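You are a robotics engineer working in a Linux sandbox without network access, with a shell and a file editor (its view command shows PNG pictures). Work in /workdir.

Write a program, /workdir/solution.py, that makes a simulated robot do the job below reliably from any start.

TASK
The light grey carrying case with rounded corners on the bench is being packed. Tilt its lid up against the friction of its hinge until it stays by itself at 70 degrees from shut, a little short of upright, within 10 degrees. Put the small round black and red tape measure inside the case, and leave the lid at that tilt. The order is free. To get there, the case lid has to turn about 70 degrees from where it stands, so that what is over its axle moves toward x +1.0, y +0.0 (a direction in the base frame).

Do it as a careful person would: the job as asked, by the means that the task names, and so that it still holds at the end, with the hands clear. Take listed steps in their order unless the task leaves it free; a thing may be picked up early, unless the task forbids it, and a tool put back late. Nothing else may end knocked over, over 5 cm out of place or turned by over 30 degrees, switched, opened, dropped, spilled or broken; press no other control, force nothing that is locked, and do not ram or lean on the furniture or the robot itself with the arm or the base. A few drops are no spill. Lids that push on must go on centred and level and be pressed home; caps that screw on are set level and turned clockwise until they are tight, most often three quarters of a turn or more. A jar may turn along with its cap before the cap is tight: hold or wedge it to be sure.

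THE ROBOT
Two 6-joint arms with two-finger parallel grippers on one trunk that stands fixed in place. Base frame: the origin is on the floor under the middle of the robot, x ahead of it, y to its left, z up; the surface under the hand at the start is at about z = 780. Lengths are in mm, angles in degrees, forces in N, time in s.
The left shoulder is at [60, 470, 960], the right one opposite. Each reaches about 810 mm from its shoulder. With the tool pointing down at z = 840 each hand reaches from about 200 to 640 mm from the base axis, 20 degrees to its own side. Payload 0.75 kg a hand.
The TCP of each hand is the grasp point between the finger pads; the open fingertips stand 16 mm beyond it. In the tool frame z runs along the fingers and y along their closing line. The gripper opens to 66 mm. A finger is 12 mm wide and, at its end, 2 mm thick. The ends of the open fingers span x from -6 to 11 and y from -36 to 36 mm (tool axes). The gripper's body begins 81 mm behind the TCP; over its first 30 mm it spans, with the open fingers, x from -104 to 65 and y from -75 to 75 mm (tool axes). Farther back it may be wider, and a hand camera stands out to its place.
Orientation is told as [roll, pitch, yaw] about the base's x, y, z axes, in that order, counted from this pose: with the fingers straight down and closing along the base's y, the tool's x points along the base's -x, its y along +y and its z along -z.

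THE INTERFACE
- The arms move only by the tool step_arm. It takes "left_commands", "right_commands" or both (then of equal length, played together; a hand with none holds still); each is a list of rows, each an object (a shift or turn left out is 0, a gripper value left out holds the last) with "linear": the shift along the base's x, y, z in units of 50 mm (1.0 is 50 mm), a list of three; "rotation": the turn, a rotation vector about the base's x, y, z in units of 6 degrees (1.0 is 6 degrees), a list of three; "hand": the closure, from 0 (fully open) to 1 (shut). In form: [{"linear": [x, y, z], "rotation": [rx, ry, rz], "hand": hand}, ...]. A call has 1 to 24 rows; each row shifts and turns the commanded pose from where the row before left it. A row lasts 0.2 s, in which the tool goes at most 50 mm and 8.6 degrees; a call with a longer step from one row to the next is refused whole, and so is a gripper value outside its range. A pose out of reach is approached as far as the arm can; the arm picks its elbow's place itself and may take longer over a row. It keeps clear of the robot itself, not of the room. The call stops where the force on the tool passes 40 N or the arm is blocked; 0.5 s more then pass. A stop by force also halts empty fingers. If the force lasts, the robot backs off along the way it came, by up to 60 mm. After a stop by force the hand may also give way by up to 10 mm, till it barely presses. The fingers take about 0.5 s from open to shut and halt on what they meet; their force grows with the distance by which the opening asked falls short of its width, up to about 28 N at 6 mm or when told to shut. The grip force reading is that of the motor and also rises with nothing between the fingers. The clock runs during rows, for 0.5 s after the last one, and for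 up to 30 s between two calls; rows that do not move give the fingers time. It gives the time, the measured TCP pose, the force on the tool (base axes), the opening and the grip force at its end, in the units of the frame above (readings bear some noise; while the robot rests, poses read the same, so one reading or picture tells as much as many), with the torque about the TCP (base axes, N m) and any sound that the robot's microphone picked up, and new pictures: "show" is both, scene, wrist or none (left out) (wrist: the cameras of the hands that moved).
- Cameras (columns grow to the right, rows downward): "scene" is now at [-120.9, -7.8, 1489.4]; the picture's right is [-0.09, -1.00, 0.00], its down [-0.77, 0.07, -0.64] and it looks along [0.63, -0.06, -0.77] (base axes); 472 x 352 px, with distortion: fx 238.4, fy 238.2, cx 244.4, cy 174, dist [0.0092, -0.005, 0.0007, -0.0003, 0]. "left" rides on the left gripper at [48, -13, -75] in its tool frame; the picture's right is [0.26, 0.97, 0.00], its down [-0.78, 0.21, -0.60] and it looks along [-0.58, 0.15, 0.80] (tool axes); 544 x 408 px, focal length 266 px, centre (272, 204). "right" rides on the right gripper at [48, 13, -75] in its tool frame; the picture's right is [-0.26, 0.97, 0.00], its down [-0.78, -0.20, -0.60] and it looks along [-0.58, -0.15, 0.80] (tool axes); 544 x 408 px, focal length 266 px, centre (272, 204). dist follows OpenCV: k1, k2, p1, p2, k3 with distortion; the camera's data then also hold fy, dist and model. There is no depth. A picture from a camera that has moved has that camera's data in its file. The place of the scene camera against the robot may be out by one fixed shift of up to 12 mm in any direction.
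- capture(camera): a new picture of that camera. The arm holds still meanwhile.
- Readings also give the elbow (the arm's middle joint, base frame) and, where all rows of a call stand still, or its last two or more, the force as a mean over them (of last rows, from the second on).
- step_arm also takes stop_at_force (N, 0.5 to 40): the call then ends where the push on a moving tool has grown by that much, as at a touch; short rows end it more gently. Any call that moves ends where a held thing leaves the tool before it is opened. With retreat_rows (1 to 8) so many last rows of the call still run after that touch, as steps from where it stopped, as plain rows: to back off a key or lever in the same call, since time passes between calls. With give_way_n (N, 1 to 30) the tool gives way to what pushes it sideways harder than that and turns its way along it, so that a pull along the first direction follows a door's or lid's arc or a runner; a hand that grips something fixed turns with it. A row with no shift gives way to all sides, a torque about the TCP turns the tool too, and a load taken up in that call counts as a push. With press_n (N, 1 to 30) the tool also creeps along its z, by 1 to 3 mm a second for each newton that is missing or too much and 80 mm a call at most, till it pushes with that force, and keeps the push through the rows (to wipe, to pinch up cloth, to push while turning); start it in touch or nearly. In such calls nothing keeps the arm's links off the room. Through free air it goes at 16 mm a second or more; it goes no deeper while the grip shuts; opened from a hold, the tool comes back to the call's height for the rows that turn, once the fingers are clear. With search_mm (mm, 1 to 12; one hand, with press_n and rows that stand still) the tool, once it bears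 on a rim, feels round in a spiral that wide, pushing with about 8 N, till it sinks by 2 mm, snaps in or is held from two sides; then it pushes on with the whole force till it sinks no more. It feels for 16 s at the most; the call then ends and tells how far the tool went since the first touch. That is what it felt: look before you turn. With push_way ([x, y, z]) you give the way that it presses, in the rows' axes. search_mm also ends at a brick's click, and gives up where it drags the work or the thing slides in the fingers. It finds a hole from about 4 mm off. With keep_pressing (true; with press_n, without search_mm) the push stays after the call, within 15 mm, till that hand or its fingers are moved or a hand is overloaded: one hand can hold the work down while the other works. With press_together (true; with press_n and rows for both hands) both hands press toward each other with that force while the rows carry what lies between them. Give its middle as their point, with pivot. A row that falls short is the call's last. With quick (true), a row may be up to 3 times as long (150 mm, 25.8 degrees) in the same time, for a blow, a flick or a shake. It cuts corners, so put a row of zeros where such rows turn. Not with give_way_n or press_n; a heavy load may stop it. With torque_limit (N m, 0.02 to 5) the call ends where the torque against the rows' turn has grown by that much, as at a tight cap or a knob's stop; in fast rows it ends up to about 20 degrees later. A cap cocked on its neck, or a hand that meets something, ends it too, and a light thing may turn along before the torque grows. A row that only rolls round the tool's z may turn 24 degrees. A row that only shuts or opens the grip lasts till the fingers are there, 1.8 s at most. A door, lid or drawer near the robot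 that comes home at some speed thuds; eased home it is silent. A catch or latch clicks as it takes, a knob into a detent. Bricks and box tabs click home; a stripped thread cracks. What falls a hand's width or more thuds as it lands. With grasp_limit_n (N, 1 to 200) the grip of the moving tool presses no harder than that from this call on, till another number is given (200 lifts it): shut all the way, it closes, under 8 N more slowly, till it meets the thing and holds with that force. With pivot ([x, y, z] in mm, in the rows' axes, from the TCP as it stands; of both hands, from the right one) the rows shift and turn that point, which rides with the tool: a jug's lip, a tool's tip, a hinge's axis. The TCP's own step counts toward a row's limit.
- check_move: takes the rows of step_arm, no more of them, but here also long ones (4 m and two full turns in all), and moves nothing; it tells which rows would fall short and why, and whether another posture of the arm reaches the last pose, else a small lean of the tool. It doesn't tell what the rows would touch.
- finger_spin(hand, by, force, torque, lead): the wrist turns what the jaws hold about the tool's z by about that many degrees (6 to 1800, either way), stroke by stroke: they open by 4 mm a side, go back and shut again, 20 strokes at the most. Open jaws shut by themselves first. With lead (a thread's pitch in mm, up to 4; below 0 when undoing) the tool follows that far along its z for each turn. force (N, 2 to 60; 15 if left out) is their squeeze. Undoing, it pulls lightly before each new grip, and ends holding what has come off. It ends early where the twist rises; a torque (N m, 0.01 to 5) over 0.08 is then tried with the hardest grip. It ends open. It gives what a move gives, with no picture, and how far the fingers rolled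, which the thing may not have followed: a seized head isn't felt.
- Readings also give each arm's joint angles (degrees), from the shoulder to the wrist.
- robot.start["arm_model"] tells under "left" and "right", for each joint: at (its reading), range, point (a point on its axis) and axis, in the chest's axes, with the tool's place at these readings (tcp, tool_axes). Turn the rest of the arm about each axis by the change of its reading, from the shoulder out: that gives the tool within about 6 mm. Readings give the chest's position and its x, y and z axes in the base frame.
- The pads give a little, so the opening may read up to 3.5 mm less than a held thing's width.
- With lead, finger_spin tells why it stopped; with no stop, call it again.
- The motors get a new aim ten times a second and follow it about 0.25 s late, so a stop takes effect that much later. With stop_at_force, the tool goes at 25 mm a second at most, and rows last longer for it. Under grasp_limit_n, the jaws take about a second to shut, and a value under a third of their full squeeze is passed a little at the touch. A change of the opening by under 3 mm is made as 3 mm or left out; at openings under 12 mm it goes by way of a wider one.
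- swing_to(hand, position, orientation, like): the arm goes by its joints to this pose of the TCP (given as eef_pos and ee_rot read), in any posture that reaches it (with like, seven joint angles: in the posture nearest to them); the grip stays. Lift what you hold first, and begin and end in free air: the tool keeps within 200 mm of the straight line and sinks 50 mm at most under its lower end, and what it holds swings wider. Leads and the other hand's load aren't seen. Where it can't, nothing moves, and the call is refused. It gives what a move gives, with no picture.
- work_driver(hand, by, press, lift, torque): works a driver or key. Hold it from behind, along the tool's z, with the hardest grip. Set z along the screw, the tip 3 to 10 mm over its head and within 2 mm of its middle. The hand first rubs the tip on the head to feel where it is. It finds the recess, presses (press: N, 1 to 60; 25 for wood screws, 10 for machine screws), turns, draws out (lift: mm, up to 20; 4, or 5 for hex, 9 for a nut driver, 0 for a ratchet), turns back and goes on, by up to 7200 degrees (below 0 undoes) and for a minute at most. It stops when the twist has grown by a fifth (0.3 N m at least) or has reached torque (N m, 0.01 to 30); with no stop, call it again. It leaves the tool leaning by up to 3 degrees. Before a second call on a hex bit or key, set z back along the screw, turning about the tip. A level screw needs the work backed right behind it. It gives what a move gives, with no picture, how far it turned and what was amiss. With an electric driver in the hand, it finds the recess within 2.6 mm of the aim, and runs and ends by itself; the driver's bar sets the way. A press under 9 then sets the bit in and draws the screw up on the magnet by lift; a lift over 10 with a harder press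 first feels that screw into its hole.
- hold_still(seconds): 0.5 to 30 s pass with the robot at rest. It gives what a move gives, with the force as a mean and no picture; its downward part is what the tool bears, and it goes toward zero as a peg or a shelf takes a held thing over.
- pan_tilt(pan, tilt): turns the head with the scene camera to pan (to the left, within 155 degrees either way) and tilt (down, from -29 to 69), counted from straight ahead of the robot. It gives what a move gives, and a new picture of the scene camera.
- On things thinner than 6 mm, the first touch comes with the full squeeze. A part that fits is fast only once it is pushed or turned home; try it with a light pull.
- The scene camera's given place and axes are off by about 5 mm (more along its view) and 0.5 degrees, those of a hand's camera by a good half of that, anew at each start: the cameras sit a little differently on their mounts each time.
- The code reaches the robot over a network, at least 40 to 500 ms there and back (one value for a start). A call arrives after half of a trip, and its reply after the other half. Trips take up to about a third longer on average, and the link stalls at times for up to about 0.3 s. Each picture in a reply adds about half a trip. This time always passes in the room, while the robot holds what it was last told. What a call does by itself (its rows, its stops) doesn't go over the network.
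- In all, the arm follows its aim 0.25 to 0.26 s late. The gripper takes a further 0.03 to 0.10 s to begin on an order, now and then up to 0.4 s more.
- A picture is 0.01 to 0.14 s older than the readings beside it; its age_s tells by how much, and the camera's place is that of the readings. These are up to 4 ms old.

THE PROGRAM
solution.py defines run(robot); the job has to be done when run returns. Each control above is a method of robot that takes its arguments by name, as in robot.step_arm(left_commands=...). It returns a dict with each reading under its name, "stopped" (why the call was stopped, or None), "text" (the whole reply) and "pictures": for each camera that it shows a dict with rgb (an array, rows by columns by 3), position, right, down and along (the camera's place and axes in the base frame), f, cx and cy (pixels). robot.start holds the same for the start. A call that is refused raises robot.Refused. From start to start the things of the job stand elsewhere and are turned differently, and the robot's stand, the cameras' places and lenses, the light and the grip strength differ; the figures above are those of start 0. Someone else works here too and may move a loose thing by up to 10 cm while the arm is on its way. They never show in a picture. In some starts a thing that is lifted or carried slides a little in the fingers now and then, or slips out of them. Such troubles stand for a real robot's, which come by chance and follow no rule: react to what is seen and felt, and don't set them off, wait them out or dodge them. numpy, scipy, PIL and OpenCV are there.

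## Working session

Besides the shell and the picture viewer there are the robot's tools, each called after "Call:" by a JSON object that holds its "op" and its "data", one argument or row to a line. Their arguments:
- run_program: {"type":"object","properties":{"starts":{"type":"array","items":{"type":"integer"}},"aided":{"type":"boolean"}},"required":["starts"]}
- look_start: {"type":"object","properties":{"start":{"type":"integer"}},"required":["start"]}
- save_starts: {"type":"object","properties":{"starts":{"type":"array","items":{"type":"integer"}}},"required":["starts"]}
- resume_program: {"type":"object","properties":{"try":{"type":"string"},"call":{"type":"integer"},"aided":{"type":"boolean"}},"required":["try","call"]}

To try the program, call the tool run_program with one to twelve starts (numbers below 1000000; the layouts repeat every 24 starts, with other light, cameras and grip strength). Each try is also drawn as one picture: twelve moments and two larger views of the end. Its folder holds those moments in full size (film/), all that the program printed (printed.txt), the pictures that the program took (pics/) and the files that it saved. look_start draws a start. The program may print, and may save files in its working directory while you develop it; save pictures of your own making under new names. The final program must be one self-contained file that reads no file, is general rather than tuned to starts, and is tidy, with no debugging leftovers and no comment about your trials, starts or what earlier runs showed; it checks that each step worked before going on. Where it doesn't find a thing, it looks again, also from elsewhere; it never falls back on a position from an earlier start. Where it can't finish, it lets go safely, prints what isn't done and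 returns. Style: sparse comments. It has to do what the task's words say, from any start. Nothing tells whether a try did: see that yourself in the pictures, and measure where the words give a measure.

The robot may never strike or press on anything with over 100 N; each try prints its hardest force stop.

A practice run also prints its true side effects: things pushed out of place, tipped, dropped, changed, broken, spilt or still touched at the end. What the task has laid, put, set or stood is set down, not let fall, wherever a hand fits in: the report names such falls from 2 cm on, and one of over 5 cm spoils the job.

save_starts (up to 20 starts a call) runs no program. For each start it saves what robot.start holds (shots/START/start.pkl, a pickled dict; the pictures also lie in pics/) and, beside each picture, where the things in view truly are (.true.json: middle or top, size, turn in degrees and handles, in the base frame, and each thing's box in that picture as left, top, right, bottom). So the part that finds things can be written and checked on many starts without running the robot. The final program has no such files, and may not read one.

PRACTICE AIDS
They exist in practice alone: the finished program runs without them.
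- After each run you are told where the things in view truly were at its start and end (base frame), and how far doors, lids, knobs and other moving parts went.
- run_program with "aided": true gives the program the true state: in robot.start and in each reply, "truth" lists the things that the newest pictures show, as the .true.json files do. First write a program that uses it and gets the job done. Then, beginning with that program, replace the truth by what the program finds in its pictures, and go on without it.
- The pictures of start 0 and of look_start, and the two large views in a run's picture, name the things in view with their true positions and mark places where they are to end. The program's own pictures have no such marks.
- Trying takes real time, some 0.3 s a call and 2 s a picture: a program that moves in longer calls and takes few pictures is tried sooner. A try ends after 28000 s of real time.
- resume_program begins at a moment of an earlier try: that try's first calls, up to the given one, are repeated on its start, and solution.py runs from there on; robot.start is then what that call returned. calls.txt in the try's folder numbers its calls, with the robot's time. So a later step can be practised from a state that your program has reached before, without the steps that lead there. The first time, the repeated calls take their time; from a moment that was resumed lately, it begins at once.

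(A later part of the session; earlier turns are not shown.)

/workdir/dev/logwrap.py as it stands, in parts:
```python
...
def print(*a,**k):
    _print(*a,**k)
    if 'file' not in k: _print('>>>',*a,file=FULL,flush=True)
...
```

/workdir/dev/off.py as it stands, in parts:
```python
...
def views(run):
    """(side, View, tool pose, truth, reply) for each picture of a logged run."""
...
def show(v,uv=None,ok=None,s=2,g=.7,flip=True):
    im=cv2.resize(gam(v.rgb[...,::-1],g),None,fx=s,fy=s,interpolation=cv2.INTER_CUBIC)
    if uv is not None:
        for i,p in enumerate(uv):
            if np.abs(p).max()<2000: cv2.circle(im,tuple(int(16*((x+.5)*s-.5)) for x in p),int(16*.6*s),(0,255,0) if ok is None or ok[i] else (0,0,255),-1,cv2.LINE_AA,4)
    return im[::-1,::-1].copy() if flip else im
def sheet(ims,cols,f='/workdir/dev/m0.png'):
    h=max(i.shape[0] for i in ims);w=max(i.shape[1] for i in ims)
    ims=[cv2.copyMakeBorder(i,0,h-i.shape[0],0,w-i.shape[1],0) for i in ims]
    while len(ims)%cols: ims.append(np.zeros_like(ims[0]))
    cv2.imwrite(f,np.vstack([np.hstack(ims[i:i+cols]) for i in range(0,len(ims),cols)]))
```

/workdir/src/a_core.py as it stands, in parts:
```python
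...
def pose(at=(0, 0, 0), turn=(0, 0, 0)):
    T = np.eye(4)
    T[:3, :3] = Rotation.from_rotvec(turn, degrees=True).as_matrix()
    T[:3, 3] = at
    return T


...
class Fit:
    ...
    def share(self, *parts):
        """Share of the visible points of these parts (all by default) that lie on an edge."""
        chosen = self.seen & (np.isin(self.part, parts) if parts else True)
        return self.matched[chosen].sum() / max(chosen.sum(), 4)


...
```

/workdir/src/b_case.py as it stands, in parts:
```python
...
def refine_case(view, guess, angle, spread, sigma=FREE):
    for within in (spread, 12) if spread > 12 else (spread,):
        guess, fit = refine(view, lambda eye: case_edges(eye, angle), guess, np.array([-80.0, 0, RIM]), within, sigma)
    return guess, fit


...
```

```bash
cd /workdir; sed -n '/^\[28\]/,$p' runs/011_start0/full.txt | cut -c1-170 | grep -v '^\[\(3[5-9]\|4[0-9]\)\]'; echo; grep -v '     t ' runs/011_start1/full.txt | cut -c1-150 | tail -32
```

```text
[28] survey [526.2 -82.3 766.9] -0.99 74.0 0.46 0.67
[28] survey [516.6 -83.6 782.3] -0.75 70.0 0.5 0.77
[29]     t 83.7 l [402.3, 108.2, 994.4] [-0.4, -8.9, -50.5] F [-12.0, 13.2, -4.7] w 65.9 0.0 q [46, 22, 72, 1, 77, -5]  
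[30] case [505.4 -75.4 771.8] [1.8 0.3 0.5] 0.83 534
[30] lid 71.5 [0.61, 0.64, 0.66, 0.74, 0.82, 0.85, 0.76, 0.73, 0.68]
[31]     t 93.5 l [439.8, 34.8, 934.4] [0.0, -10.0, -69.9] F [-17.8, 20.1, -4.3] w 65.9 0.0 q [48, 42, 50, 4, 79, -23]  
[32] case [503.  -79.7 773.8] [ 1.8 -0.2  0.2] 0.85 413
[32] contents [315, 42]
[33]     t 100.8 l [294.2, 204.6, 956.6] [0.3, -0.6, -45.2] F [9.7, -11.7, -2.1] w 65.9 0.0 q [49, 2, 108, 0, 70, 4]  
[34] spot (np.float64(352.1035686154365), np.float64(147.6481089054461), 780.0) [342.2 154.1 778.2]
[50]    TRUE tape measure [340.0, 145.0, 810.0] -154.0 0 None
[50] tape [342.2 148.9 795.9] tip [-13.1   0.4   9.5] [-0.1  0.1 -1.7] 0.96
[51]     t 129.4 l [331.3, 143.1, 922.9] [1.1, -8.6, 25.2] F [0.2, -0.7, -11.9] w 65.1 27.0 q [54, 17, 95, -9, 68, 83]  
[51]    TRUE tape measure [339.0, 145.0, 912.0] -154.0 1 None
[52]     t 131.5 l [384.3, 113.0, 920.8] [-6.1, -18.9, 1.2] F [-1.0, 0.0, 4.5] w 65.1 26.8 q [52, 18, 95, -14, 51, 60]  
[52]    TRUE tape measure [396.0, 109.0, 913.0] -179.0 13 None
[53] tape [400.9 110.5 897.9] tip [-13.    0.4   9.4] [-0.1  0.1 -1.6] 0.97
[53] case [505.2 -79.8 775.4] [ 1.9 -0.1  0.1] 0.64 254
[54]     t 135.5 l [449.4, -19.2, 907.9] [-3.8, -18.4, -0.4] F [-18.1, 29.1, -6.1] w 65.1 26.8 q [56, 54, 35, -13, 78, 56]  
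[54]    TRUE tape measure [461.0, -22.0, 899.0] 179.0 11 None
[55] tape [465.6 -21.  884.8] tip [-12.9   0.3   9.4] [-0.1 -0.  -1.5] 0.94
[55] case [503.2 -80.  775.6] [ 1.8 -0.2  0.2] 0.59 192
[55] place [-30.  60.   6.] [ -6. -16.  -0.] 587.96
[56]     t 139.9 l [448.6, -22.7, 913.6] [-4.0, -23.1, -0.1] F [21.5, -32.6, -0.5] w 65.1 27.6 q [57, 51, 40, -18, 73, 59]  
[56]    TRUE tape measure [461.0, -25.0, 906.0] 180.0 15 None
[57]     t 142.5 l [455.1, -21.6, 859.5] [-4.3, -19.4, 0.2] F [-18.1, 25.8, -1.1] w 65.1 26.8 q [55, 56, 41, -14, 70, 58]  
[57]    TRUE tape measure [467.0, -24.0, 851.0] 180.0 12 None
[58]     t 143.8 l [454.5, -21.9, 856.9] [-4.5, -19.2, -0.1] F [3.0, -6.5, 4.3] w 65.1 26.7 q [55, 56, 41, -14, 69, 58]  
[58]    TRUE tape measure [466.0, -25.0, 848.0] 180.0 12 None
[59] tape [471.1 -24.  834.1] tip [-12.9   0.4   9.4] [-0.1 -0.1 -1.8] 0.97
[59] case [502.9 -81.2 778.1] [ 1.8 -0.5  0.2] 0.6 317
[60]     t 147.6 l [459.6, -23.1, 830.5] [-4.4, -17.6, 0.0] F [-15.3, 21.1, -0.6] w 65.1 27.3 q [55, 60, 38, -12, 69, 57]  
[60]    TRUE tape measure [471.0, -26.0, 822.0] 180.0 11 None
[61]     t 149.2 l [455.3, -20.4, 825.8] [-3.6, -17.0, -0.5] F [13.0, -18.2, -7.3] w 65.1 26.5 q [55, 59, 40, -12, 68, 57]  
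[61]    TRUE tape measure [467.0, -23.0, 817.0] 179.0 10 None
[62]     t 151.5 l [459.1, -19.1, 816.1] [-4.0, -16.4, -0.3] F [-13.9, 18.1, 3.7] w 65.1 26.9 q [54, 60, 39, -12, 68, 56]  
[62]    TRUE tape measure [470.0, -22.0, 807.0] 180.0 9 None
[62] down [0.3 1.9 0.7]
[63]     t 154.1 l [459.0, -19.1, 815.8] [-4.1, -16.3, -0.2] F [6.7, -9.9, 1.1] w 65.9 0.1 q [54, 60, 40, -12, 68, 56]  
[63]    TRUE tape measure [472.0, -22.0, 801.0] 180.0 0 None
[64] tape [474.5 -20.1 786.9] tip [-14.2   0.3  12.7] [-5.2 -8.  -2. ] 0.97
[65]     t 156.8 l [451.5, -22.2, 823.2] [-4.3, -16.8, -0.1] F [21.8, -29.8, -4.8] w 65.9 0.1 q [55, 59, 41, -12, 67, 58]  
[65]    TRUE case lid [596.0, -89.0, 982.0] None None 70.6
[65]    TRUE tape measure [472.0, -25.0, 801.0] -179.0 0 None
[66] tape [474.5 -22.1 786.8] tip [-21.4  -0.1  20.3] [-5.2 -8.3 -3.4] 0.74
[67]     t 159.7 l [446.7, -23.6, 864.9] [-4.4, -19.9, -0.1] F [18.8, -25.7, -3.1] w 65.9 0.0 q [56, 54, 44, -15, 68, 59]  
[68]     t 161.9 l [435.5, -24.3, 938.0] [-4.2, -24.6, 0.2] F [3.4, -4.9, -6.6] w 65.9 0.0 q [59, 48, 42, -19, 74, 60]  
[70]     t 163.7 l [435.7, -24.3, 944.6] [-4.2, -24.7, 0.2] F [-10.9, 17.0, -7.3] w 65.9 0.0 q [59, 48, 41, -19, 75, 60]  
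[71]     t 165.4 l [435.8, -24.4, 945.1] [-4.3, -24.7, 0.2] F [-9.2, 14.0, -5.5] w 65.9 0.0 q [59, 48, 41, -19, 75, 60]  
[72]     t 169.9 l [297.2, 401.2, 1161.9] [-0.6, -2.3, -15.4] F [1.0, -2.9, -8.4] w 65.9 0.1 q [16, -20, 90, 1, 107, 0]  
[73] survey [509.  -83.4 778.2] -0.07 74.0 0.39 0.64
[73] survey [516.9 -83.6 782. ] -0.71 70.0 0.51 0.76
[74]     t 187.2 l [401.6, 102.9, 995.7] [-0.3, -9.4, -50.8] F [-12.3, 13.9, -4.8] w 65.9 0.0 q [47, 22, 72, 1, 76, -4]  
[75] case [505.3 -76.3 772.5] [1.7 0.3 0.4] 0.85 496
[75] lid 71.5 [0.63, 0.65, 0.7, 0.73, 0.84, 0.86, 0.76, 0.75, 0.72]
[75] inside [-27.4  62.4   6.9]
[76]     t 196.9 l [402.2, 101.2, 996.5] [-0.3, -9.6, -50.9] F [-6.9, 8.2, -1.1] w 65.9 0.1 q [47, 23, 71, 1, 76, -4]  
[77]     t 200.7 l [299.7, 402.4, 1159.1] [0.3, -1.5, -14.7] F [1.5, -1.4, -8.5] w 65.9 0.1 q [16, -19, 90, 0, 107, 1]  
>>> Done: the tape measure is in the case and the lid stands at 72 degrees.

[51]    TRUE tape measure [395.0, 183.0, 925.0] 169.0 0 None
[52]    TRUE tape measure [453.0, 148.0, 921.0] 179.0 11 None
[53]    TRUE tape measure [453.0, 147.0, 921.0] 179.0 11 None
[53] tape [452.4 142.5 907.5] tip [-13.2   0.2   8.7] [-0.2 -0.5 -0.7] 0.87
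[53] case [546.8 -48.8 785.3] [-1.9 -0.6 -2.6] 0.63 241
[54]    TRUE tape measure [511.0, 20.0, 906.0] 180.0 12 None
[55] tape [511.5  13.3 893.5] tip [-13.4   0.2   9. ] [-0.2 -0.4 -0.8] 0.84
[55] case [547.5 -47.4 785.3] [-1.9 -0.6 -2.6] 0.68 157
[55] place [-30.  57.   6.] [ -6. -12.   0.] 589.78
[56]    TRUE tape measure [513.0, 21.0, 910.0] 180.0 13 None
[57]    TRUE tape measure [520.0, 19.0, 852.0] 179.0 9 None
[58]    TRUE tape measure [517.0, 19.0, 850.0] 179.0 9 None
[59]    TRUE tape measure [517.0, 19.0, 851.0] 179.0 9 None
[59] tape [517.4  12.7 836.8] tip [-14.    0.3   9.5] [-0.4 -0.1 -1.2] 0.8
[59] case [547.5 -46.5 783.7] [-1.9 -0.5 -2.5] 0.69 304
[60]    TRUE tape measure [520.0, 18.0, 817.0] 179.0 7 None
[61]    TRUE tape measure [521.0, 17.0, 805.0] 179.0 7 None
[61] down [-0.5 -1.   0. ]
[62]    TRUE case lid [647.0, -39.0, 982.0] None None 70.3
[62]    TRUE tape measure [524.0, 15.0, 802.0] -180.0 2 None
[63]    TRUE tape measure [524.0, 15.0, 802.0] -180.0 1 None
[63] tape [521.9   9.5 789.2] tip [-14.5   0.3  11.2] [-5.3 -4.7 -2.2] 0.83
[64]    TRUE tape measure [516.0, 16.0, 802.0] -180.0 0 None
[65]    TRUE tape measure [516.0, 16.0, 801.0] -180.0 0 None
[65] tape [514.   11.7 788.2] tip [-15.1   0.6  10.9] [-6.2 -4.3 -3.3] 0.76
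[66]    TRUE tape measure [515.0, 16.0, 801.0] -180.0 0 None
[71] survey [562.2 -39.8 770.4] -2.17 73.0 0.5 0.67
[71] survey [556.3 -40.  778.3] -2.51 70.0 0.5 0.73
[73] case [546.9 -50.3 788.3] [-1.7 -0.6 -2.6] 0.71 534
[73] lid 71.5 [0.59, 0.6, 0.64, 0.67, 0.71, 0.74, 0.69, 0.67, 0.64]
[73] inside [-37.2  54.8   8.1]
>>> Done: the tape measure is in the case and the lid stands at 72 degrees.
```

View /workdir/runs/011_start1/film.png

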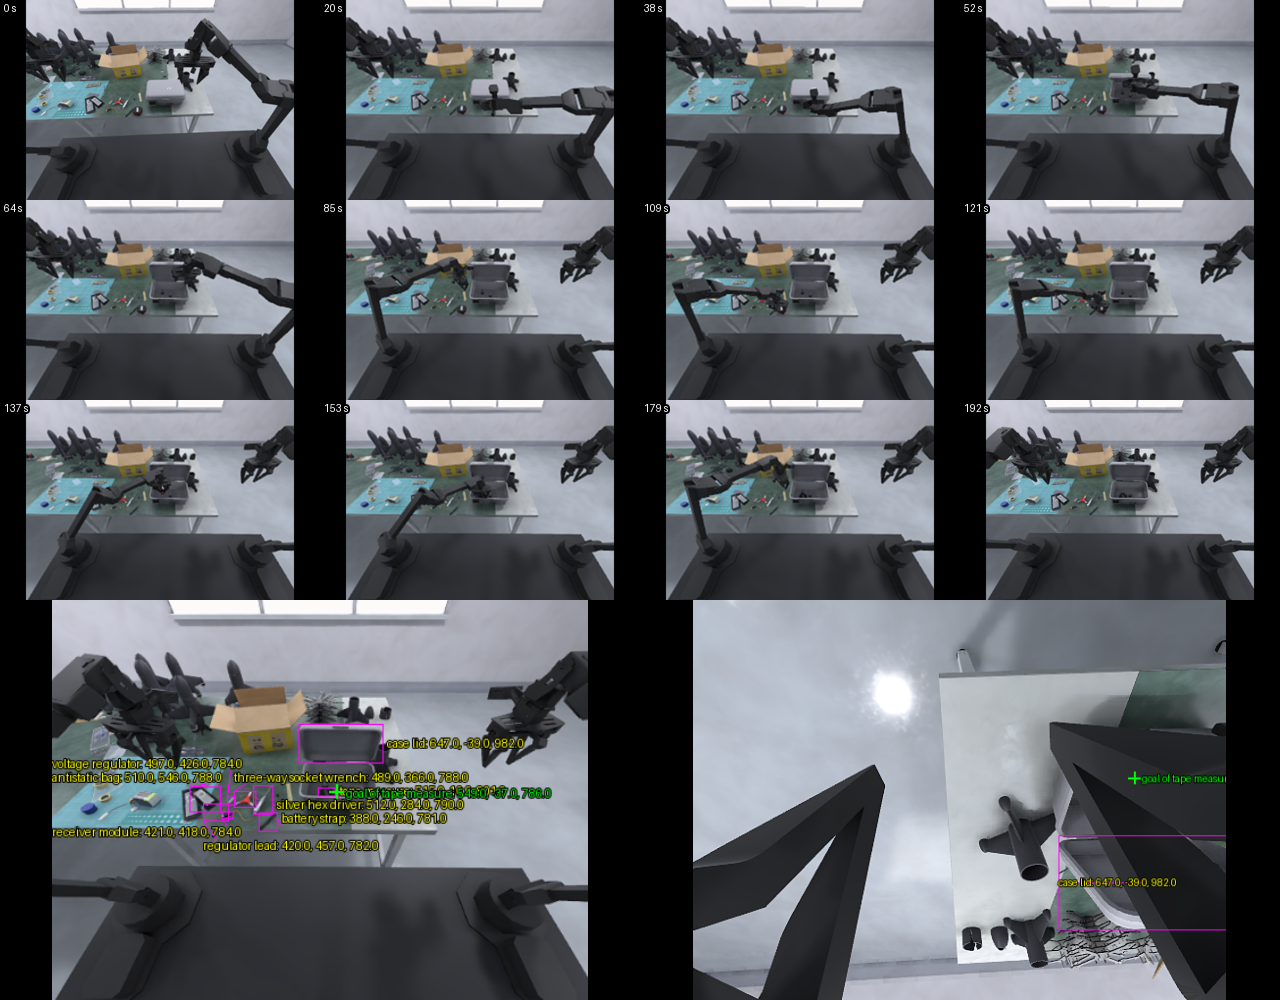

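Call:
{"op": "run_program", "data": {
  "starts": [2,3,4,5,6,7,8,9,10,11,12,13],
  "aided": true
}}

```text
start 2: the program ran to its end; ended at 32 s after 8 calls; force stops 0; side effects: none; picture: runs/012_start2/film.png
truly, at the start (base frame, mm): case lid middle [492.0, -90.0, 894.0], turned to -0.0 degrees (shut 0.0, open 105.0); tape measure middle [394.0, 144.0, 796.0], turned 116.0 degrees; regulator lead middle [370.0, 407.0, 782.0]; receiver module middle [371.0, 368.0, 784.0], turned 120.0 degrees; antistatic bag middle [431.0, 540.0, 786.0], turned 180.0 degrees; antistatic bag middle [460.0, 497.0, 788.0], turned 180.0 degrees; voltage regulator middle [447.0, 376.0, 784.0], turned 160.0 degrees; grey carrying case middle [483.0, -90.0, 824.0], turned 0.0 degrees; receiver lead middle [365.0, 302.0, 782.0]
truly, at the end (base frame, mm): case lid middle [492.0, -90.0, 894.0], turned to -0.0 degrees (shut 0.0, open 105.0); tape measure middle [394.0, 144.0, 796.0], turned 116.0 degrees; regulator lead middle [370.0, 407.0, 782.0]; receiver module middle [371.0, 368.0, 784.0], turned 120.0 degrees; antistatic bag middle [431.0, 540.0, 786.0], turned 180.0 degrees; antistatic bag middle [460.0, 497.0, 788.0], turned 180.0 degrees; voltage regulator middle [447.0, 376.0, 784.0], turned 160.0 degrees; receiver lead middle [365.0, 302.0, 782.0]
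truly, parts that move: case lid turns from 0 (shut) to 105 (open) degrees: -0 at the start, -0 to -0 on the way, -0 at the end
Trying again: the case is not where it was

start 3: the program ran to its end; ended at 142 s after 64 calls; force stops 0; side effects: none; picture: runs/012_start3/film.png
truly, at the start (base frame, mm): case lid middle [492.0, -90.0, 894.0], turned to -0.0 degrees (shut 0.0, open 105.0); tape measure middle [345.0, 135.0, 795.0], turned -148.0 degrees; regulator lead middle [370.0, 408.0, 782.0]; receiver module middle [370.0, 368.0, 784.0], turned 120.0 degrees; antistatic bag middle [431.0, 540.0, 786.0], turned 180.0 degrees; antistatic bag middle [460.0, 497.0, 788.0], turned 180.0 degrees; voltage regulator middle [447.0, 376.0, 784.0], turned 160.0 degrees; grey carrying case middle [483.0, -90.0, 824.0], turned 0.0 degrees; receiver lead middle [364.0, 302.0, 782.0]
truly, at the end (base frame, mm): case lid middle [599.0, -89.0, 982.0], turned to 71.8 degrees (shut 0.0, open 105.0); tape measure middle [471.0, -26.0, 801.0], turned -171.0 degrees; grey carrying case middle [488.0, -87.0, 824.0], turned -1.0 degrees; brushless motor middle [528.0, -28.0, 803.0], turned 95.0 degrees; brushless motor middle [466.0, -167.0, 803.0], turned 15.0 degrees; short ruler middle [503.0, 134.0, 781.0], turned -166.0 degrees; battery strap middle [338.0, 196.0, 781.0], its own corners [[381.0, 177.0, 781.0], [306.0, 229.0, 781.0], [296.0, 217.0, 779.0], [371.0, 165.0, 781.0]], 100% lying open; silver hex driver middle [462.0, 235.0, 790.0], turned -14.0 degrees; fuselage shell middle [655.0, -292.0, 848.0], turned -152.0 degrees; receiver module middle [370.0, 368.0, 784.0], turned 120.0 degrees
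truly, parts that move: case lid turns from 0 (shut) to 105 (open) degrees: -0 at the start, -0 to 71.9 on the way, 71.8 at the end
Trying again: the tape measure is not where it was

start 4: the program ran to its end; ended at 90 s after 30 calls; force stops 0; side effects: none; picture: runs/012_start4/film.png
truly, at the start (base frame, mm): case lid middle [492.0, -40.0, 894.0], turned to -0.0 degrees (shut 0.0, open 105.0); tape measure middle [359.0, 186.0, 796.0], turned 129.0 degrees; battery strap middle [338.0, 246.0, 781.0], its own corners [[381.0, 227.0, 781.0], [307.0, 279.0, 781.0], [296.0, 267.0, 779.0], [371.0, 215.0, 780.0]], 100% lying open; grey carrying case middle [483.0, -40.0, 824.0], turned 0.0 degrees
truly, at the end (base frame, mm): case lid middle [604.0, -38.0, 982.0], turned to 72.6 degrees (shut 0.0, open 105.0); tape measure middle [359.0, 186.0, 796.0], turned 129.0 degrees; grey carrying case top [501.0, -36.0, 786.0], turned -1.0 degrees; battery strap middle [338.0, 246.0, 781.0], its own corners [[381.0, 227.0, 781.0], [307.0, 279.0, 781.0], [296.0, 267.0, 779.0], [371.0, 215.0, 780.0]], 100% lying open; rubber bung middle [479.0, 232.0, 784.0], turned 180.0 degrees; short ruler middle [504.0, 184.0, 781.0], turned -166.0 degrees; silver hex driver middle [462.0, 284.0, 790.0], turned -14.0 degrees; brushless motor middle [533.0, 23.0, 803.0], turned 95.0 degrees; grey carrying case middle [492.0, -36.0, 824.0], turned -1.0 degrees; receiver lead middle [365.0, 352.0, 782.0]; brushless motor middle [501.0, -46.0, 803.0], turned 55.0 degrees; three-way socket wrench middle [439.0, 366.0, 788.0], turned 112.0 degrees; brushless motor middle [470.0, -116.0, 803.0], turned 15.0 degrees; receiver module middle [371.0, 418.0,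 784.0], turned 120.0 degrees; voltage regulator middle [447.0, 426.0, 784.0], turned 160.0 degrees; regulator lead middle [370.0, 457.0, 782.0]
truly, parts that move: case lid turns from 0 (shut) to 105 (open) degrees: -0 at the start, -0 to 72.6 on the way, 72.6 at the end
Trying again: the case is not where it was

start 5: the program ran to its end; ended at 136 s after 52 calls; force stops 0; side effects: tape measure is still touched; picture: runs/012_start5/film.png
truly, at the start (base frame, mm): case lid middle [492.0, -90.0, 894.0], turned to -0.0 degrees (shut 0.0, open 105.0); tape measure middle [382.0, 128.0, 795.0], turned 111.0 degrees; regulator lead middle [370.0, 407.0, 782.0]; receiver module middle [371.0, 368.0, 784.0], turned 120.0 degrees; antistatic bag middle [431.0, 540.0, 786.0], turned 180.0 degrees; antistatic bag middle [460.0, 497.0, 788.0], turned 180.0 degrees; grey carrying case middle [483.0, -90.0, 824.0], turned 0.0 degrees; voltage regulator middle [447.0, 376.0, 784.0], turned 160.0 degrees; receiver lead middle [365.0, 302.0, 782.0]
truly, at the end (base frame, mm): case lid middle [592.0, -90.0, 982.0], turned to 70.0 degrees (shut 0.0, open 105.0); tape measure middle [387.0, 94.0, 923.0], turned 176.0 degrees; grey carrying case top [494.0, -89.0, 786.0], turned 0.0 degrees; battery strap middle [338.0, 196.0, 781.0], its own corners [[381.0, 177.0, 781.0], [306.0, 229.0, 781.0], [296.0, 217.0, 779.0], [371.0, 165.0, 781.0]], 100% lying open; rubber bung middle [479.0, 182.0, 784.0], turned 180.0 degrees; short ruler middle [504.0, 134.0, 781.0], turned -166.0 degrees; silver hex driver middle [462.0, 234.0, 790.0], turned -14.0 degrees; brushless motor middle [525.0, -30.0, 803.0], turned 96.0 degrees; grey carrying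 case middle [485.0, -89.0, 824.0], turned 0.0 degrees; receiver lead middle [365.0, 302.0, 782.0]; three-way socket wrench middle [439.0, 316.0, 788.0], turned 112.0 degrees; brushless motor middle [494.0, -99.0, 803.0], turned 56.0 degrees; servo lead middle [473.0, 303.0, 782.0]; receiver module middle [371.0, 368.0, 784.0], turned 120.0 degrees; brushless motor middle [464.0, -169.0, 803.0], turned 16.0 degrees; voltage regulator middle [447.0, 376.0, 784.0], turned 160.0 degrees
truly, parts that move: case lid turns from 0 (shut) to 105 (open) degrees: -0 at the start, -0 to 70 on the way, 70 at the end
Trying again: the case is not where it was

start 6: the program ran to its end; ended at 146 s after 53 calls; force stops 0; side effects: tape measure is still touched; picture: runs/012_start6/film.png
truly, at the start (base frame, mm): case lid middle [492.0, -90.0, 894.0], turned to -0.0 degrees (shut 0.0, open 105.0); tape measure middle [421.0, 126.0, 796.0], turned -76.0 degrees; regulator lead middle [370.0, 407.0, 782.0]; receiver module middle [371.0, 368.0, 784.0], turned 120.0 degrees; antistatic bag middle [431.0, 540.0, 786.0], turned 180.0 degrees; antistatic bag middle [460.0, 497.0, 788.0], turned 180.0 degrees; grey carrying case middle [483.0, -90.0, 824.0], turned 0.0 degrees; voltage regulator middle [447.0, 376.0, 784.0], turned 160.0 degrees; receiver lead middle [365.0, 302.0, 782.0]
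truly, at the end (base frame, mm): case lid middle [599.0, -88.0, 982.0], turned to 70.4 degrees (shut 0.0, open 105.0); tape measure middle [405.0, 99.0, 923.0], turned -8.0 degrees; grey carrying case top [500.0, -86.0, 786.0], turned -2.0 degrees; battery strap middle [338.0, 196.0, 781.0], its own corners [[381.0, 177.0, 781.0], [306.0, 229.0, 781.0], [296.0, 217.0, 779.0], [371.0, 165.0, 781.0]], 100% lying open; rubber bung middle [479.0, 182.0, 784.0], turned 180.0 degrees; short ruler middle [504.0, 134.0, 781.0], turned -166.0 degrees; silver hex driver middle [462.0, 234.0, 790.0], turned -14.0 degrees; brushless motor middle [532.0, -26.0, 803.0], turned 94.0 degrees; grey carrying case middle [491.0, -85.0, 824.0], turned -2.0 degrees; receiver lead middle [365.0, 302.0, 782.0]; three-way socket wrench middle [439.0, 316.0, 788.0], turned 112.0 degrees; brushless motor middle [500.0, -96.0, 803.0], turned 54.0 degrees; servo lead middle [473.0, 303.0, 782.0]; receiver module middle [371.0, 368.0, 784.0], turned 120.0 degrees; brushless motor middle [468.0, -165.0, 803.0], turned 14.0 degrees; voltage regulator middle [447.0, 376.0, 784.0], turned 160.0 degrees
truly, parts that move: case lid turns from 0 (shut) to 105 (open) degrees: -0 at the start, -0 to 70.4 on the way, 70.4 at the end
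Trying again: the case is not where it was

start 7: the program ran to its end; ended at 126 s after 52 calls; force stops 0; side effects: tape measure is still touched; picture: runs/012_start7/film.png
truly, at the start (base frame, mm): case lid middle [492.0, -40.0, 894.0], turned to -0.0 degrees (shut 0.0, open 105.0); tape measure middle [398.0, 186.0, 795.0], turned -126.0 degrees; regulator lead middle [370.0, 457.0, 782.0]; receiver module middle [371.0, 418.0, 784.0], turned 120.0 degrees; receiver lead middle [365.0, 352.0, 782.0]; voltage regulator middle [447.0, 426.0, 784.0], turned 160.0 degrees; antistatic bag middle [460.0, 547.0, 788.0], turned 180.0 degrees; three-way socket wrench middle [439.0, 366.0, 788.0], turned 112.0 degrees; antistatic bag middle [431.0, 590.0, 786.0], turned 180.0 degrees; silver hex driver middle [462.0, 284.0, 790.0], turned -14.0 degrees
truly, at the end (base frame, mm): case lid middle [597.0, -39.0, 982.0], turned to 70.9 degrees (shut 0.0, open 105.0); tape measure middle [397.0, 156.0, 913.0], turned -3.0 degrees; grey carrying case top [498.0, -37.0, 786.0], turned -1.0 degrees; battery strap middle [338.0, 246.0, 781.0], its own corners [[381.0, 227.0, 781.0], [306.0, 279.0, 781.0], [296.0, 267.0, 779.0], [371.0, 215.0, 781.0]], 100% lying open; silver hex driver middle [462.0, 284.0, 790.0], turned -14.0 degrees; brushless motor middle [529.0, 22.0, 803.0], turned 95.0 degrees; receiver lead middle [365.0, 352.0, 782.0]; grey carrying case middle [488.0, -37.0, 824.0], turned -1.0 degrees; three-way socket wrench middle [439.0, 366.0, 788.0], turned 112.0 degrees; servo lead middle [474.0, 353.0, 782.0]; brushless motor middle [498.0, -47.0, 803.0], turned 55.0 degrees; receiver module middle [371.0, 418.0, 784.0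], turned 120.0 degrees; voltage regulator middle [447.0, 426.0, 784.0], turned 160.0 degrees; brushless motor middle [467.0, -117.0, 803.0], turned 15.0 degrees; regulator lead middle [370.0, 457.0, 782.0]; antistatic bag middle [460.0, 547.0, 788.0], turned 180.0 degrees
truly, parts that move: case lid turns from 0 (shut) to 105 (open) degrees: -0 at the start, -0 to 70.9 on the way, 70.9 at the end
Trying again: the case is not where it was

start 8: the program ran to its end; ended at 190 s after 75 calls; force stops 0; side effects: none; picture: runs/012_start8/film.png
truly, at the start (base frame, mm): case lid middle [492.0, -90.0, 894.0], turned to -0.0 degrees (shut 0.0, open 105.0); tape measure middle [375.0, 141.0, 796.0], turned 115.0 degrees; regulator lead middle [370.0, 408.0, 782.0]; receiver module middle [370.0, 368.0, 784.0], turned 120.0 degrees; antistatic bag middle [431.0, 540.0, 786.0], turned 180.0 degrees; antistatic bag middle [460.0, 497.0, 788.0], turned 180.0 degrees; voltage regulator middle [447.0, 376.0, 784.0], turned 160.0 degrees; grey carrying case middle [483.0, -90.0, 824.0], turned 0.0 degrees; receiver lead middle [364.0, 302.0, 782.0]
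truly, at the end (base frame, mm): case lid middle [598.0, -89.0, 982.0], turned to 71.4 degrees (shut 0.0, open 105.0); tape measure middle [474.0, -32.0, 801.0], turned 180.0 degrees; grey carrying case top [498.0, -89.0, 786.0], turned 0.0 degrees; receiver module middle [370.0, 368.0, 784.0], turned 120.0 degrees; regulator lead middle [370.0, 408.0, 782.0]; receiver lead middle [364.0, 302.0, 782.0]; voltage regulator middle [447.0, 376.0, 784.0], turned 160.0 degrees; three-way socket wrench middle [439.0, 316.0, 788.0], turned 112.0 degrees; antistatic bag middle [460.0, 497.0, 788.0], turned 180.0 degrees; silver hex driver middle [462.0, 235.0, 790.0], turned -14.0 degrees; antistatic bag middle [431.0, 540.0, 786.0], turned 180.0 degrees; battery strap middle [338.0, 196.0, 781.0], its own corners [[381.0, 177.0, 781.0], [306.0, 229.0, 781.0], [296.0, 217.0, 779.0], [371.0, 165.0, 781.0]], 100% lying open
truly, parts that move: case lid turns from 0 (shut) to 105 (open) degrees: -0 at the start, -0 to 71.4 on the way, 71.4 at the end
Done: the tape measure is in the case and the lid stands at 72 degrees.

start 9: the program ran to its end; ended at 129 s after 54 calls; force stops 0; side effects: tape measure is still touched; picture: runs/012_start9/film.png
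truly, at the start (base frame, mm): case lid middle [492.0, -90.0, 894.0], turned to -0.0 degrees (shut 0.0, open 105.0); tape measure middle [366.0, 154.0, 796.0], turned 175.0 degrees; regulator lead middle [370.0, 407.0, 782.0]; receiver module middle [371.0, 368.0, 784.0], turned 120.0 degrees; antistatic bag middle [431.0, 540.0, 786.0], turned 180.0 degrees; antistatic bag middle [460.0, 497.0, 788.0], turned 180.0 degrees; voltage regulator middle [447.0, 376.0, 784.0], turned 160.0 degrees; receiver lead middle [365.0, 302.0, 782.0]; grey carrying case middle [483.0, -90.0, 824.0], turned 0.0 degrees
truly, at the end (base frame, mm): case lid middle [597.0, -89.0, 982.0], turned to 70.8 degrees (shut 0.0, open 105.0); tape measure middle [399.0, 99.0, 919.0], turned -179.0 degrees; grey carrying case top [497.0, -88.0, 786.0], turned -1.0 degrees; battery strap middle [338.0, 196.0, 781.0], its own corners [[381.0, 177.0, 781.0], [306.0, 229.0, 781.0], [296.0, 217.0, 779.0], [371.0, 165.0, 781.0]], 100% lying open; rubber bung middle [479.0, 182.0, 784.0], turned 180.0 degrees; short ruler middle [504.0, 134.0, 781.0], turned -166.0 degrees; silver hex driver middle [462.0, 234.0, 790.0], turned -14.0 degrees; brushless motor middle [528.0, -28.0, 803.0], turned 95.0 degrees; grey carrying case middle [488.0, -88.0, 824.0], turned -1.0 degrees; receiver lead middle [365.0, 302.0, 782.0]; three-way socket wrench middle [439.0, 316.0, 788.0], turned 112.0 degrees; brushless motor middle [497.0, -98.0, 803.0], turned 55.0 degrees; servo lead middle [473.0, 303.0, 782.0]; receiver module middle [371.0, 368.0, 784.0], turned 120.0 degrees; brushless motor middle [466.0, -168.0, 803.0], turned 15.0 degrees; voltage regulator middle [447.0, 376.0, 784.0], turned 160.0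 degrees
truly, parts that move: case lid turns from 0 (shut) to 105 (open) degrees: -0 at the start, -0 to 70.8 on the way, 70.8 at the end
Trying again: the case is not where it was

start 10: the program ran to its end; ended at 126 s after 53 calls; force stops 0; side effects: tape measure is still touched; picture: runs/012_start10/film.png
truly, at the start (base frame, mm): case lid middle [492.0, -90.0, 894.0], turned to -0.0 degrees (shut 0.0, open 105.0); tape measure middle [365.0, 139.0, 796.0], turned 13.0 degrees; regulator lead middle [370.0, 407.0, 782.0]; receiver module middle [371.0, 368.0, 784.0], turned 120.0 degrees; antistatic bag middle [431.0, 540.0, 786.0], turned 180.0 degrees; antistatic bag middle [460.0, 497.0, 788.0], turned 180.0 degrees; grey carrying case middle [483.0, -90.0, 824.0], turned 0.0 degrees; voltage regulator middle [447.0, 376.0, 784.0], turned 160.0 degrees; receiver lead middle [365.0, 302.0, 782.0]
truly, at the end (base frame, mm): case lid middle [599.0, -88.0, 982.0], turned to 70.2 degrees (shut 0.0, open 105.0); tape measure middle [403.0, 102.0, 905.0], turned 6.0 degrees; grey carrying case top [501.0, -85.0, 786.0], turned -2.0 degrees; battery strap middle [338.0, 196.0, 781.0], its own corners [[381.0, 177.0, 782.0], [306.0, 229.0, 781.0], [296.0, 217.0, 779.0], [371.0, 165.0, 781.0]], 100% lying open; rubber bung middle [479.0, 182.0, 784.0], turned 180.0 degrees; silver hex driver middle [462.0, 234.0, 790.0], turned -14.0 degrees; brushless motor middle [533.0, -26.0, 803.0], turned 94.0 degrees; receiver lead middle [365.0, 302.0, 782.0]; grey carrying case middle [492.0, -85.0, 824.0], turned -2.0 degrees; three-way socket wrench middle [439.0, 316.0, 788.0], turned 112.0 degrees; servo lead middle [473.0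, 303.0, 782.0]; brushless motor middle [501.0, -95.0, 803.0], turned 54.0 degrees; receiver module middle [371.0, 368.0, 784.0], turned 120.0 degrees; brushless motor middle [469.0, -165.0, 803.0], turned 14.0 degrees; voltage regulator middle [447.0, 376.0, 784.0], turned 160.0 degrees; regulator lead middle [370.0, 407.0, 782.0]
truly, parts that move: case lid turns from 0 (shut) to 105 (open) degrees: -0 at the start, -0 to 70.2 on the way, 70.2 at the end
Trying again: the case is not where it was

start 11: the program ran to its end; ended at 34 s after 8 calls; force stops 0; side effects: none; picture: runs/012_start11/film.png
truly, at the start (base frame, mm): case lid middle [542.0, -40.0, 894.0], turned to -0.0 degrees (shut 0.0, open 105.0); tape measure middle [436.0, 166.0, 795.0], turned -92.0 degrees; battery strap middle [388.0, 246.0, 781.0], its own corners [[431.0, 227.0, 781.0], [356.0, 279.0, 781.0], [346.0, 267.0, 779.0], [421.0, 215.0, 781.0]], 100% lying open
truly, at the end (base frame, mm): case lid middle [542.0, -40.0, 894.0], turned to -0.0 degrees (shut 0.0, open 105.0); tape measure middle [436.0, 166.0, 795.0], turned -92.0 degrees; receiver module middle [420.0, 418.0, 784.0], turned 120.0 degrees; receiver lead middle [414.0, 352.0, 782.0]; regulator lead middle [420.0, 458.0, 782.0]; battery strap middle [388.0, 246.0, 781.0], its own corners [[431.0, 227.0, 781.0], [356.0, 279.0, 781.0], [346.0, 267.0, 779.0], [421.0, 215.0, 781.0]], 100% lying open; silver hex driver middle [512.0, 285.0, 790.0], turned -14.0 degrees; three-way socket wrench middle [489.0, 366.0, 788.0], turned 112.0 degrees; voltage regulator middle [497.0, 426.0, 784.0], turned 160.0 degrees; servo lead middle [523.0, 353.0, 782.0]; antistatic bag middle [510.0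, 547.0, 788.0], turned 180.0 degrees
truly, parts that move: case lid turns from 0 (shut) to 105 (open) degrees: -0 at the start, -0 to -0 on the way, -0 at the end
Trying again: the case is not where it was

start 12: the program ran to its end; ended at 128 s after 52 calls; force stops 0; side effects: tape measure is still touched; tape measure does not stay where it was left; picture: runs/012_start12/film.png
truly, at the start (base frame, mm): case lid middle [492.0, -90.0, 894.0], turned to -0.0 degrees (shut 0.0, open 105.0); tape measure middle [367.0, 156.0, 796.0], turned 2.0 degrees; regulator lead middle [370.0, 408.0, 782.0]; receiver module middle [370.0, 368.0, 784.0], turned 120.0 degrees; antistatic bag middle [431.0, 540.0, 786.0], turned 180.0 degrees; antistatic bag middle [460.0, 497.0, 788.0], turned 180.0 degrees; grey carrying case middle [483.0, -90.0, 824.0], turned 0.0 degrees; voltage regulator middle [447.0, 376.0, 784.0], turned 160.0 degrees; receiver lead middle [364.0, 302.0, 782.0]
truly, at the end (base frame, mm): case lid middle [600.0, -88.0, 981.0], turned to 69.4 degrees (shut 0.0, open 105.0); tape measure middle [389.0, 97.0, 920.0], turned -2.0 degrees; grey carrying case top [503.0, -86.0, 786.0], turned -1.0 degrees; battery strap middle [338.0, 196.0, 781.0], its own corners [[381.0, 177.0, 781.0], [306.0, 229.0, 781.0], [296.0, 217.0, 779.0], [371.0, 165.0, 781.0]], 100% lying open; rubber bung middle [479.0, 182.0, 784.0], turned -180.0 degrees; silver hex driver middle [462.0, 235.0, 790.0], turned -14.0 degrees; brushless motor middle [534.0, -26.0, 803.0], turned 95.0 degrees; grey carrying case middle [494.0, -86.0, 824.0], turned -1.0 degrees; receiver lead middle [364.0, 302.0, 782.0]; three-way socket wrench middle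 [439.0, 316.0, 788.0], turned 112.0 degrees; brushless motor middle [503.0, -96.0, 803.0], turned 55.0 degrees; servo lead middle [473.0, 303.0, 782.0]; receiver module middle [370.0, 368.0, 784.0], turned 120.0 degrees; brushless motor middle [472.0, -166.0, 803.0], turned 15.0 degrees; voltage regulator middle [447.0, 376.0, 784.0], turned 160.0 degrees; regulator lead middle [370.0, 408.0, 782.0]
truly, parts that move: case lid turns from 0 (shut) to 105 (open) degrees: -0 at the start, -0 to 69.4 on the way, 69.4 at the end
Trying again: the case is not where it was

start 13: the program ran to its end; ended at 93 s after 34 calls; force stops 0; side effects: none; picture: runs/012_start13/film.png
truly, at the start (base frame, mm): case lid middle [492.0, -40.0, 894.0], turned to -0.0 degrees (shut 0.0, open 105.0); tape measure middle [389.0, 169.0, 795.0], turned -12.0 degrees; regulator lead middle [370.0, 457.0, 782.0]; receiver module middle [371.0, 418.0, 784.0], turned 120.0 degrees; receiver lead middle [365.0, 352.0, 782.0]; voltage regulator middle [447.0, 426.0, 784.0], turned 160.0 degrees; antistatic bag middle [460.0, 547.0, 788.0], turned 180.0 degrees; antistatic bag middle [431.0, 590.0, 786.0], turned 180.0 degrees; three-way socket wrench middle [439.0, 366.0, 788.0], turned 112.0 degrees; grey carrying case middle [483.0, -40.0, 824.0], turned 0.0 degrees; silver hex driver middle [462.0, 284.0, 790.0], turned -14.0 degrees
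truly, at the end (base frame, mm): case lid middle [594.0, -38.0, 981.0], turned to 68.1 degrees (shut 0.0, open 105.0); tape measure middle [389.0, 169.0, 795.0], turned -12.0 degrees; grey carrying case top [500.0, -35.0, 786.0], turned -2.0 degrees; rubber bung middle [479.0, 232.0, 784.0], turned 180.0 degrees; short ruler middle [504.0, 184.0, 781.0], turned -166.0 degrees; battery strap middle [338.0, 246.0, 781.0], its own corners [[381.0, 227.0, 781.0], [306.0, 279.0, 781.0], [296.0, 267.0, 779.0], [371.0, 215.0, 781.0]], 100% lying open; silver hex driver middle [462.0, 284.0, 790.0], turned -14.0 degrees; brushless motor middle [532.0, 24.0, 803.0], turned 94.0 degrees; grey carrying case middle [490.0, -35.0, 824.0], turned -2.0 degrees; three-way socket wrench middle [439.0, 366.0, 788.0], turned 112.0 degrees; receiver lead middle [365.0, 352.0, 782.0]; brushless motor middle [500.0, -45.0, 803.0], turned 54.0 degrees; receiver module middle [371.0, 418.0, 784.0], turned 120.0 degrees; voltage regulator middle [447.0, 426.0, 784.0], turned 160.0 degrees; brushless motor middle [468.0, -114.0, 803.0], turned 14.0 degrees; regulator lead middle [370.0, 457.0, 782.0]
truly, parts that move: case lid turns from 0 (shut) to 105 (open) degrees: -0 at the start, -0 to 68.1 on the way, 68.1 at the end
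Trying again: the case is not where it was
```

```bash
cd /workdir; for n in 2 3 4 5 6 7 8 9 10 11 12 13; do echo -n "$n: "; grep -E '^\[[0-9]+\] (case|survey)' runs/012_start$n/full.txt | awk '{if($2=="case") printf "%s%s ", $1, $(NF-1); else printf "(%s) ", $NF}'; echo; done; for n in 2 11 4 13 3; do echo $n; grep -v '     t ' runs/012_start$n/full.txt | tail -5 | cut -c1-150; done
```

```text
2: (0.75) (0.41) [4]0.29 
3: (0.85) (0.45) [4]0.88 [6]0.83 [9]0.86 [11]0.85 (0.59) (0.76) [29]0.64 [31]0.72 [51]0.57 [53]0.83 [57]0.73 
4: (0.74) (0.32) [5]0.87 [7]0.79 [10]0.81 [12]0.81 (0.79) (0.77) [30]0.38 
5: (0.76) (0.4) [4]0.78 [6]0.77 [9]0.79 [13]0.87 (0.62) (0.85) [31]0.88 [33]0.86 [52]0.29 
6: (0.67) (0.45) [4]0.87 [6]0.86 [10]0.8 [13]0.8 (0.59) (0.78) [31]0.76 [33]0.83 [53]0.45 
7: (0.76) (0.38) [4]0.88 [6]0.84 [9]0.78 [11]0.85 (0.55) (0.78) [29]0.75 [31]0.78 [52]0.46 
8: (0.72) (0.59) [4]0.77 [6]0.69 [9]0.78 [13]0.81 (0.64) (0.76) [31]0.76 [33]0.78 [52]0.59 [54]0.83 [58]0.59 (0.53) (0.75) [73]0.69 
9: (0.71) (0.36) [4]0.77 [6]0.71 [11]0.83 [13]0.82 (0.64) (0.72) [31]0.81 [33]0.83 [54]0.52 
10: (0.77) (0.34) [4]0.86 [6]0.76 [9]0.82 [11]0.82 (0.5) (0.72) [29]0.84 [31]0.85 [53]0.43 
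11: (0.66) (0.36) [4]0.26 
12: (0.7) (0.37) [4]0.84 [6]0.83 [9]0.91 [11]0.89 (0.78) (0.77) [29]0.89 [31]0.88 [52]0.33 
13: (0.76) (0.53) [4]0.88 [6]0.83 [11]0.86 [16]0.85 (0.69) (0.78) [34]0.38 
2
[0]    TRUE grey carrying case [483.0, -90.0, 824.0] 0.0 0 None
[2] survey [490.6 -86.5 781.4] 0.15 0.0 0.38 0.75
[2] survey [546.3 -82.8 757.1] 0.38 40.0 0.34 0.41
[4] case [453.7 -55.6 764.1] [-1.1 -1.5  1.6] 0.29 480
>>> Trying again: the case is not where it was
11
[2] survey [543.3 -44.1 778. ] -0.83 0.0 0.36 0.66
[2] survey [386.2 -10.9 761.4] -0.17 46.0 0.37 0.36
[3]    TRUE grey carrying case [533.0, -40.0, 824.0] 0.0 0 None
[4] case [554.  -59.6 749.5] [-0.1 -1.9 -3.6] 0.26 446
>>> Trying again: the case is not where it was
4
[23]    TRUE case lid [604.0, -38.0, 982.0] None None 72.6
[28] survey [509.5 -37.9 771.7] -0.84 73.0 0.51 0.79
[28] survey [506.5 -37.7 773.9] -0.99 72.0 0.51 0.77
[30] case [506.4 -37.2 761.5] [ 4.2 -0.4 -0.1] 0.38 538
>>> Trying again: the case is not where it was
13
[28]    TRUE case lid [594.0, -38.0, 981.0] None None 68.1
[32] survey [525.8 -32.8 756.7] -2.25 72.0 0.48 0.69
[32] survey [512.9 -28.1 773.6] -2.14 69.0 0.52 0.78
[34] case [504.5 -48.4 779.7] [-3.6  0.3  0.7] 0.38 531
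>>> Trying again: the case is not where it was
3
[61]    TRUE tape measure [471.0, -26.0, 801.0] -170.0 0 None
[62] tape [471.1 -25.2 784.9] tip [-18.    3.3  13.6] [ -5.8  -3.4 -11.5] 0.72
[63]    TRUE tape measure [471.0, -26.0, 801.0] -171.0 0 None
[64] tape [477.7 -25.1 782.5] tip [-30.6  14.7  10.8] [ -6.1  -5.6 -22.9] 0.63
>>> Trying again: the tape measure is not where it was
```

```bash
cd /workdir; cat >> dev/off.py <<'E'
import re
def notes(run,tag):
    """call index -> numbers of that note"""
    out={}
    for l in open(f'/workdir/runs/{run}/full.txt'):
        m=re.match(r'\[(\d+)\] '+tag+' (.*)',l)
        if m: out[int(m[1])]=[float(x) for x in re.findall(r'-?\d+\.?\d*',m[2].replace('float64',''))]
    return out
E
cat > dev/t24.py <<'E'
exec(open('/workdir/dev/off.py').read())
ims=[]
for n in (2,11,4,13,5,9):
    run=f'012_start{n}';N=notes(run,'case');k0=max(N);x=N[k0];ang=0 if k0<20 else 71
    for c,v,P,tr,k in views(run):
        if k==k0:
            T=pose(x[:3],x[3:6]);T,fit=refine_case(v,T,ang,3);print(n,k,x,T[:3,3],round(fit.share(),2))
            ims.append(show(v,fit.uv[fit.seen],fit.matched[fit.seen],s=1.2))
sheet(ims,2)
E
python3 dev/t24.py
```

```text
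2 4 [453.7, -55.6, 764.1, -1.1, -1.5, 1.6, 0.29, 480.0] [451.9 -55.2 764.7] 0.31
11 4 [554.0, -59.6, 749.5, -0.1, -1.9, -3.6, 0.26, 446.0] [552.2 -60.9 749.9] 0.25
4 30 [506.4, -37.2, 761.5, 4.2, -0.4, -0.1, 0.38, 538.0] [512.4 -37.9 758.2] 0.38
13 34 [504.5, -48.4, 779.7, -3.6, 0.3, 0.7, 0.38, 531.0] [504.6 -46.4 780.7] 0.42
5 52 [486.5, -88.3, 776.8, -0.9, 3.0, -0.9, 0.29, 211.0] [494.9 -80.4 768.7] 0.5
9 54 [503.7, -96.7, 782.8, -0.5, -1.4, 0.3, 0.52, 214.0] [499.1 -99.6 787.7] 0.62
```

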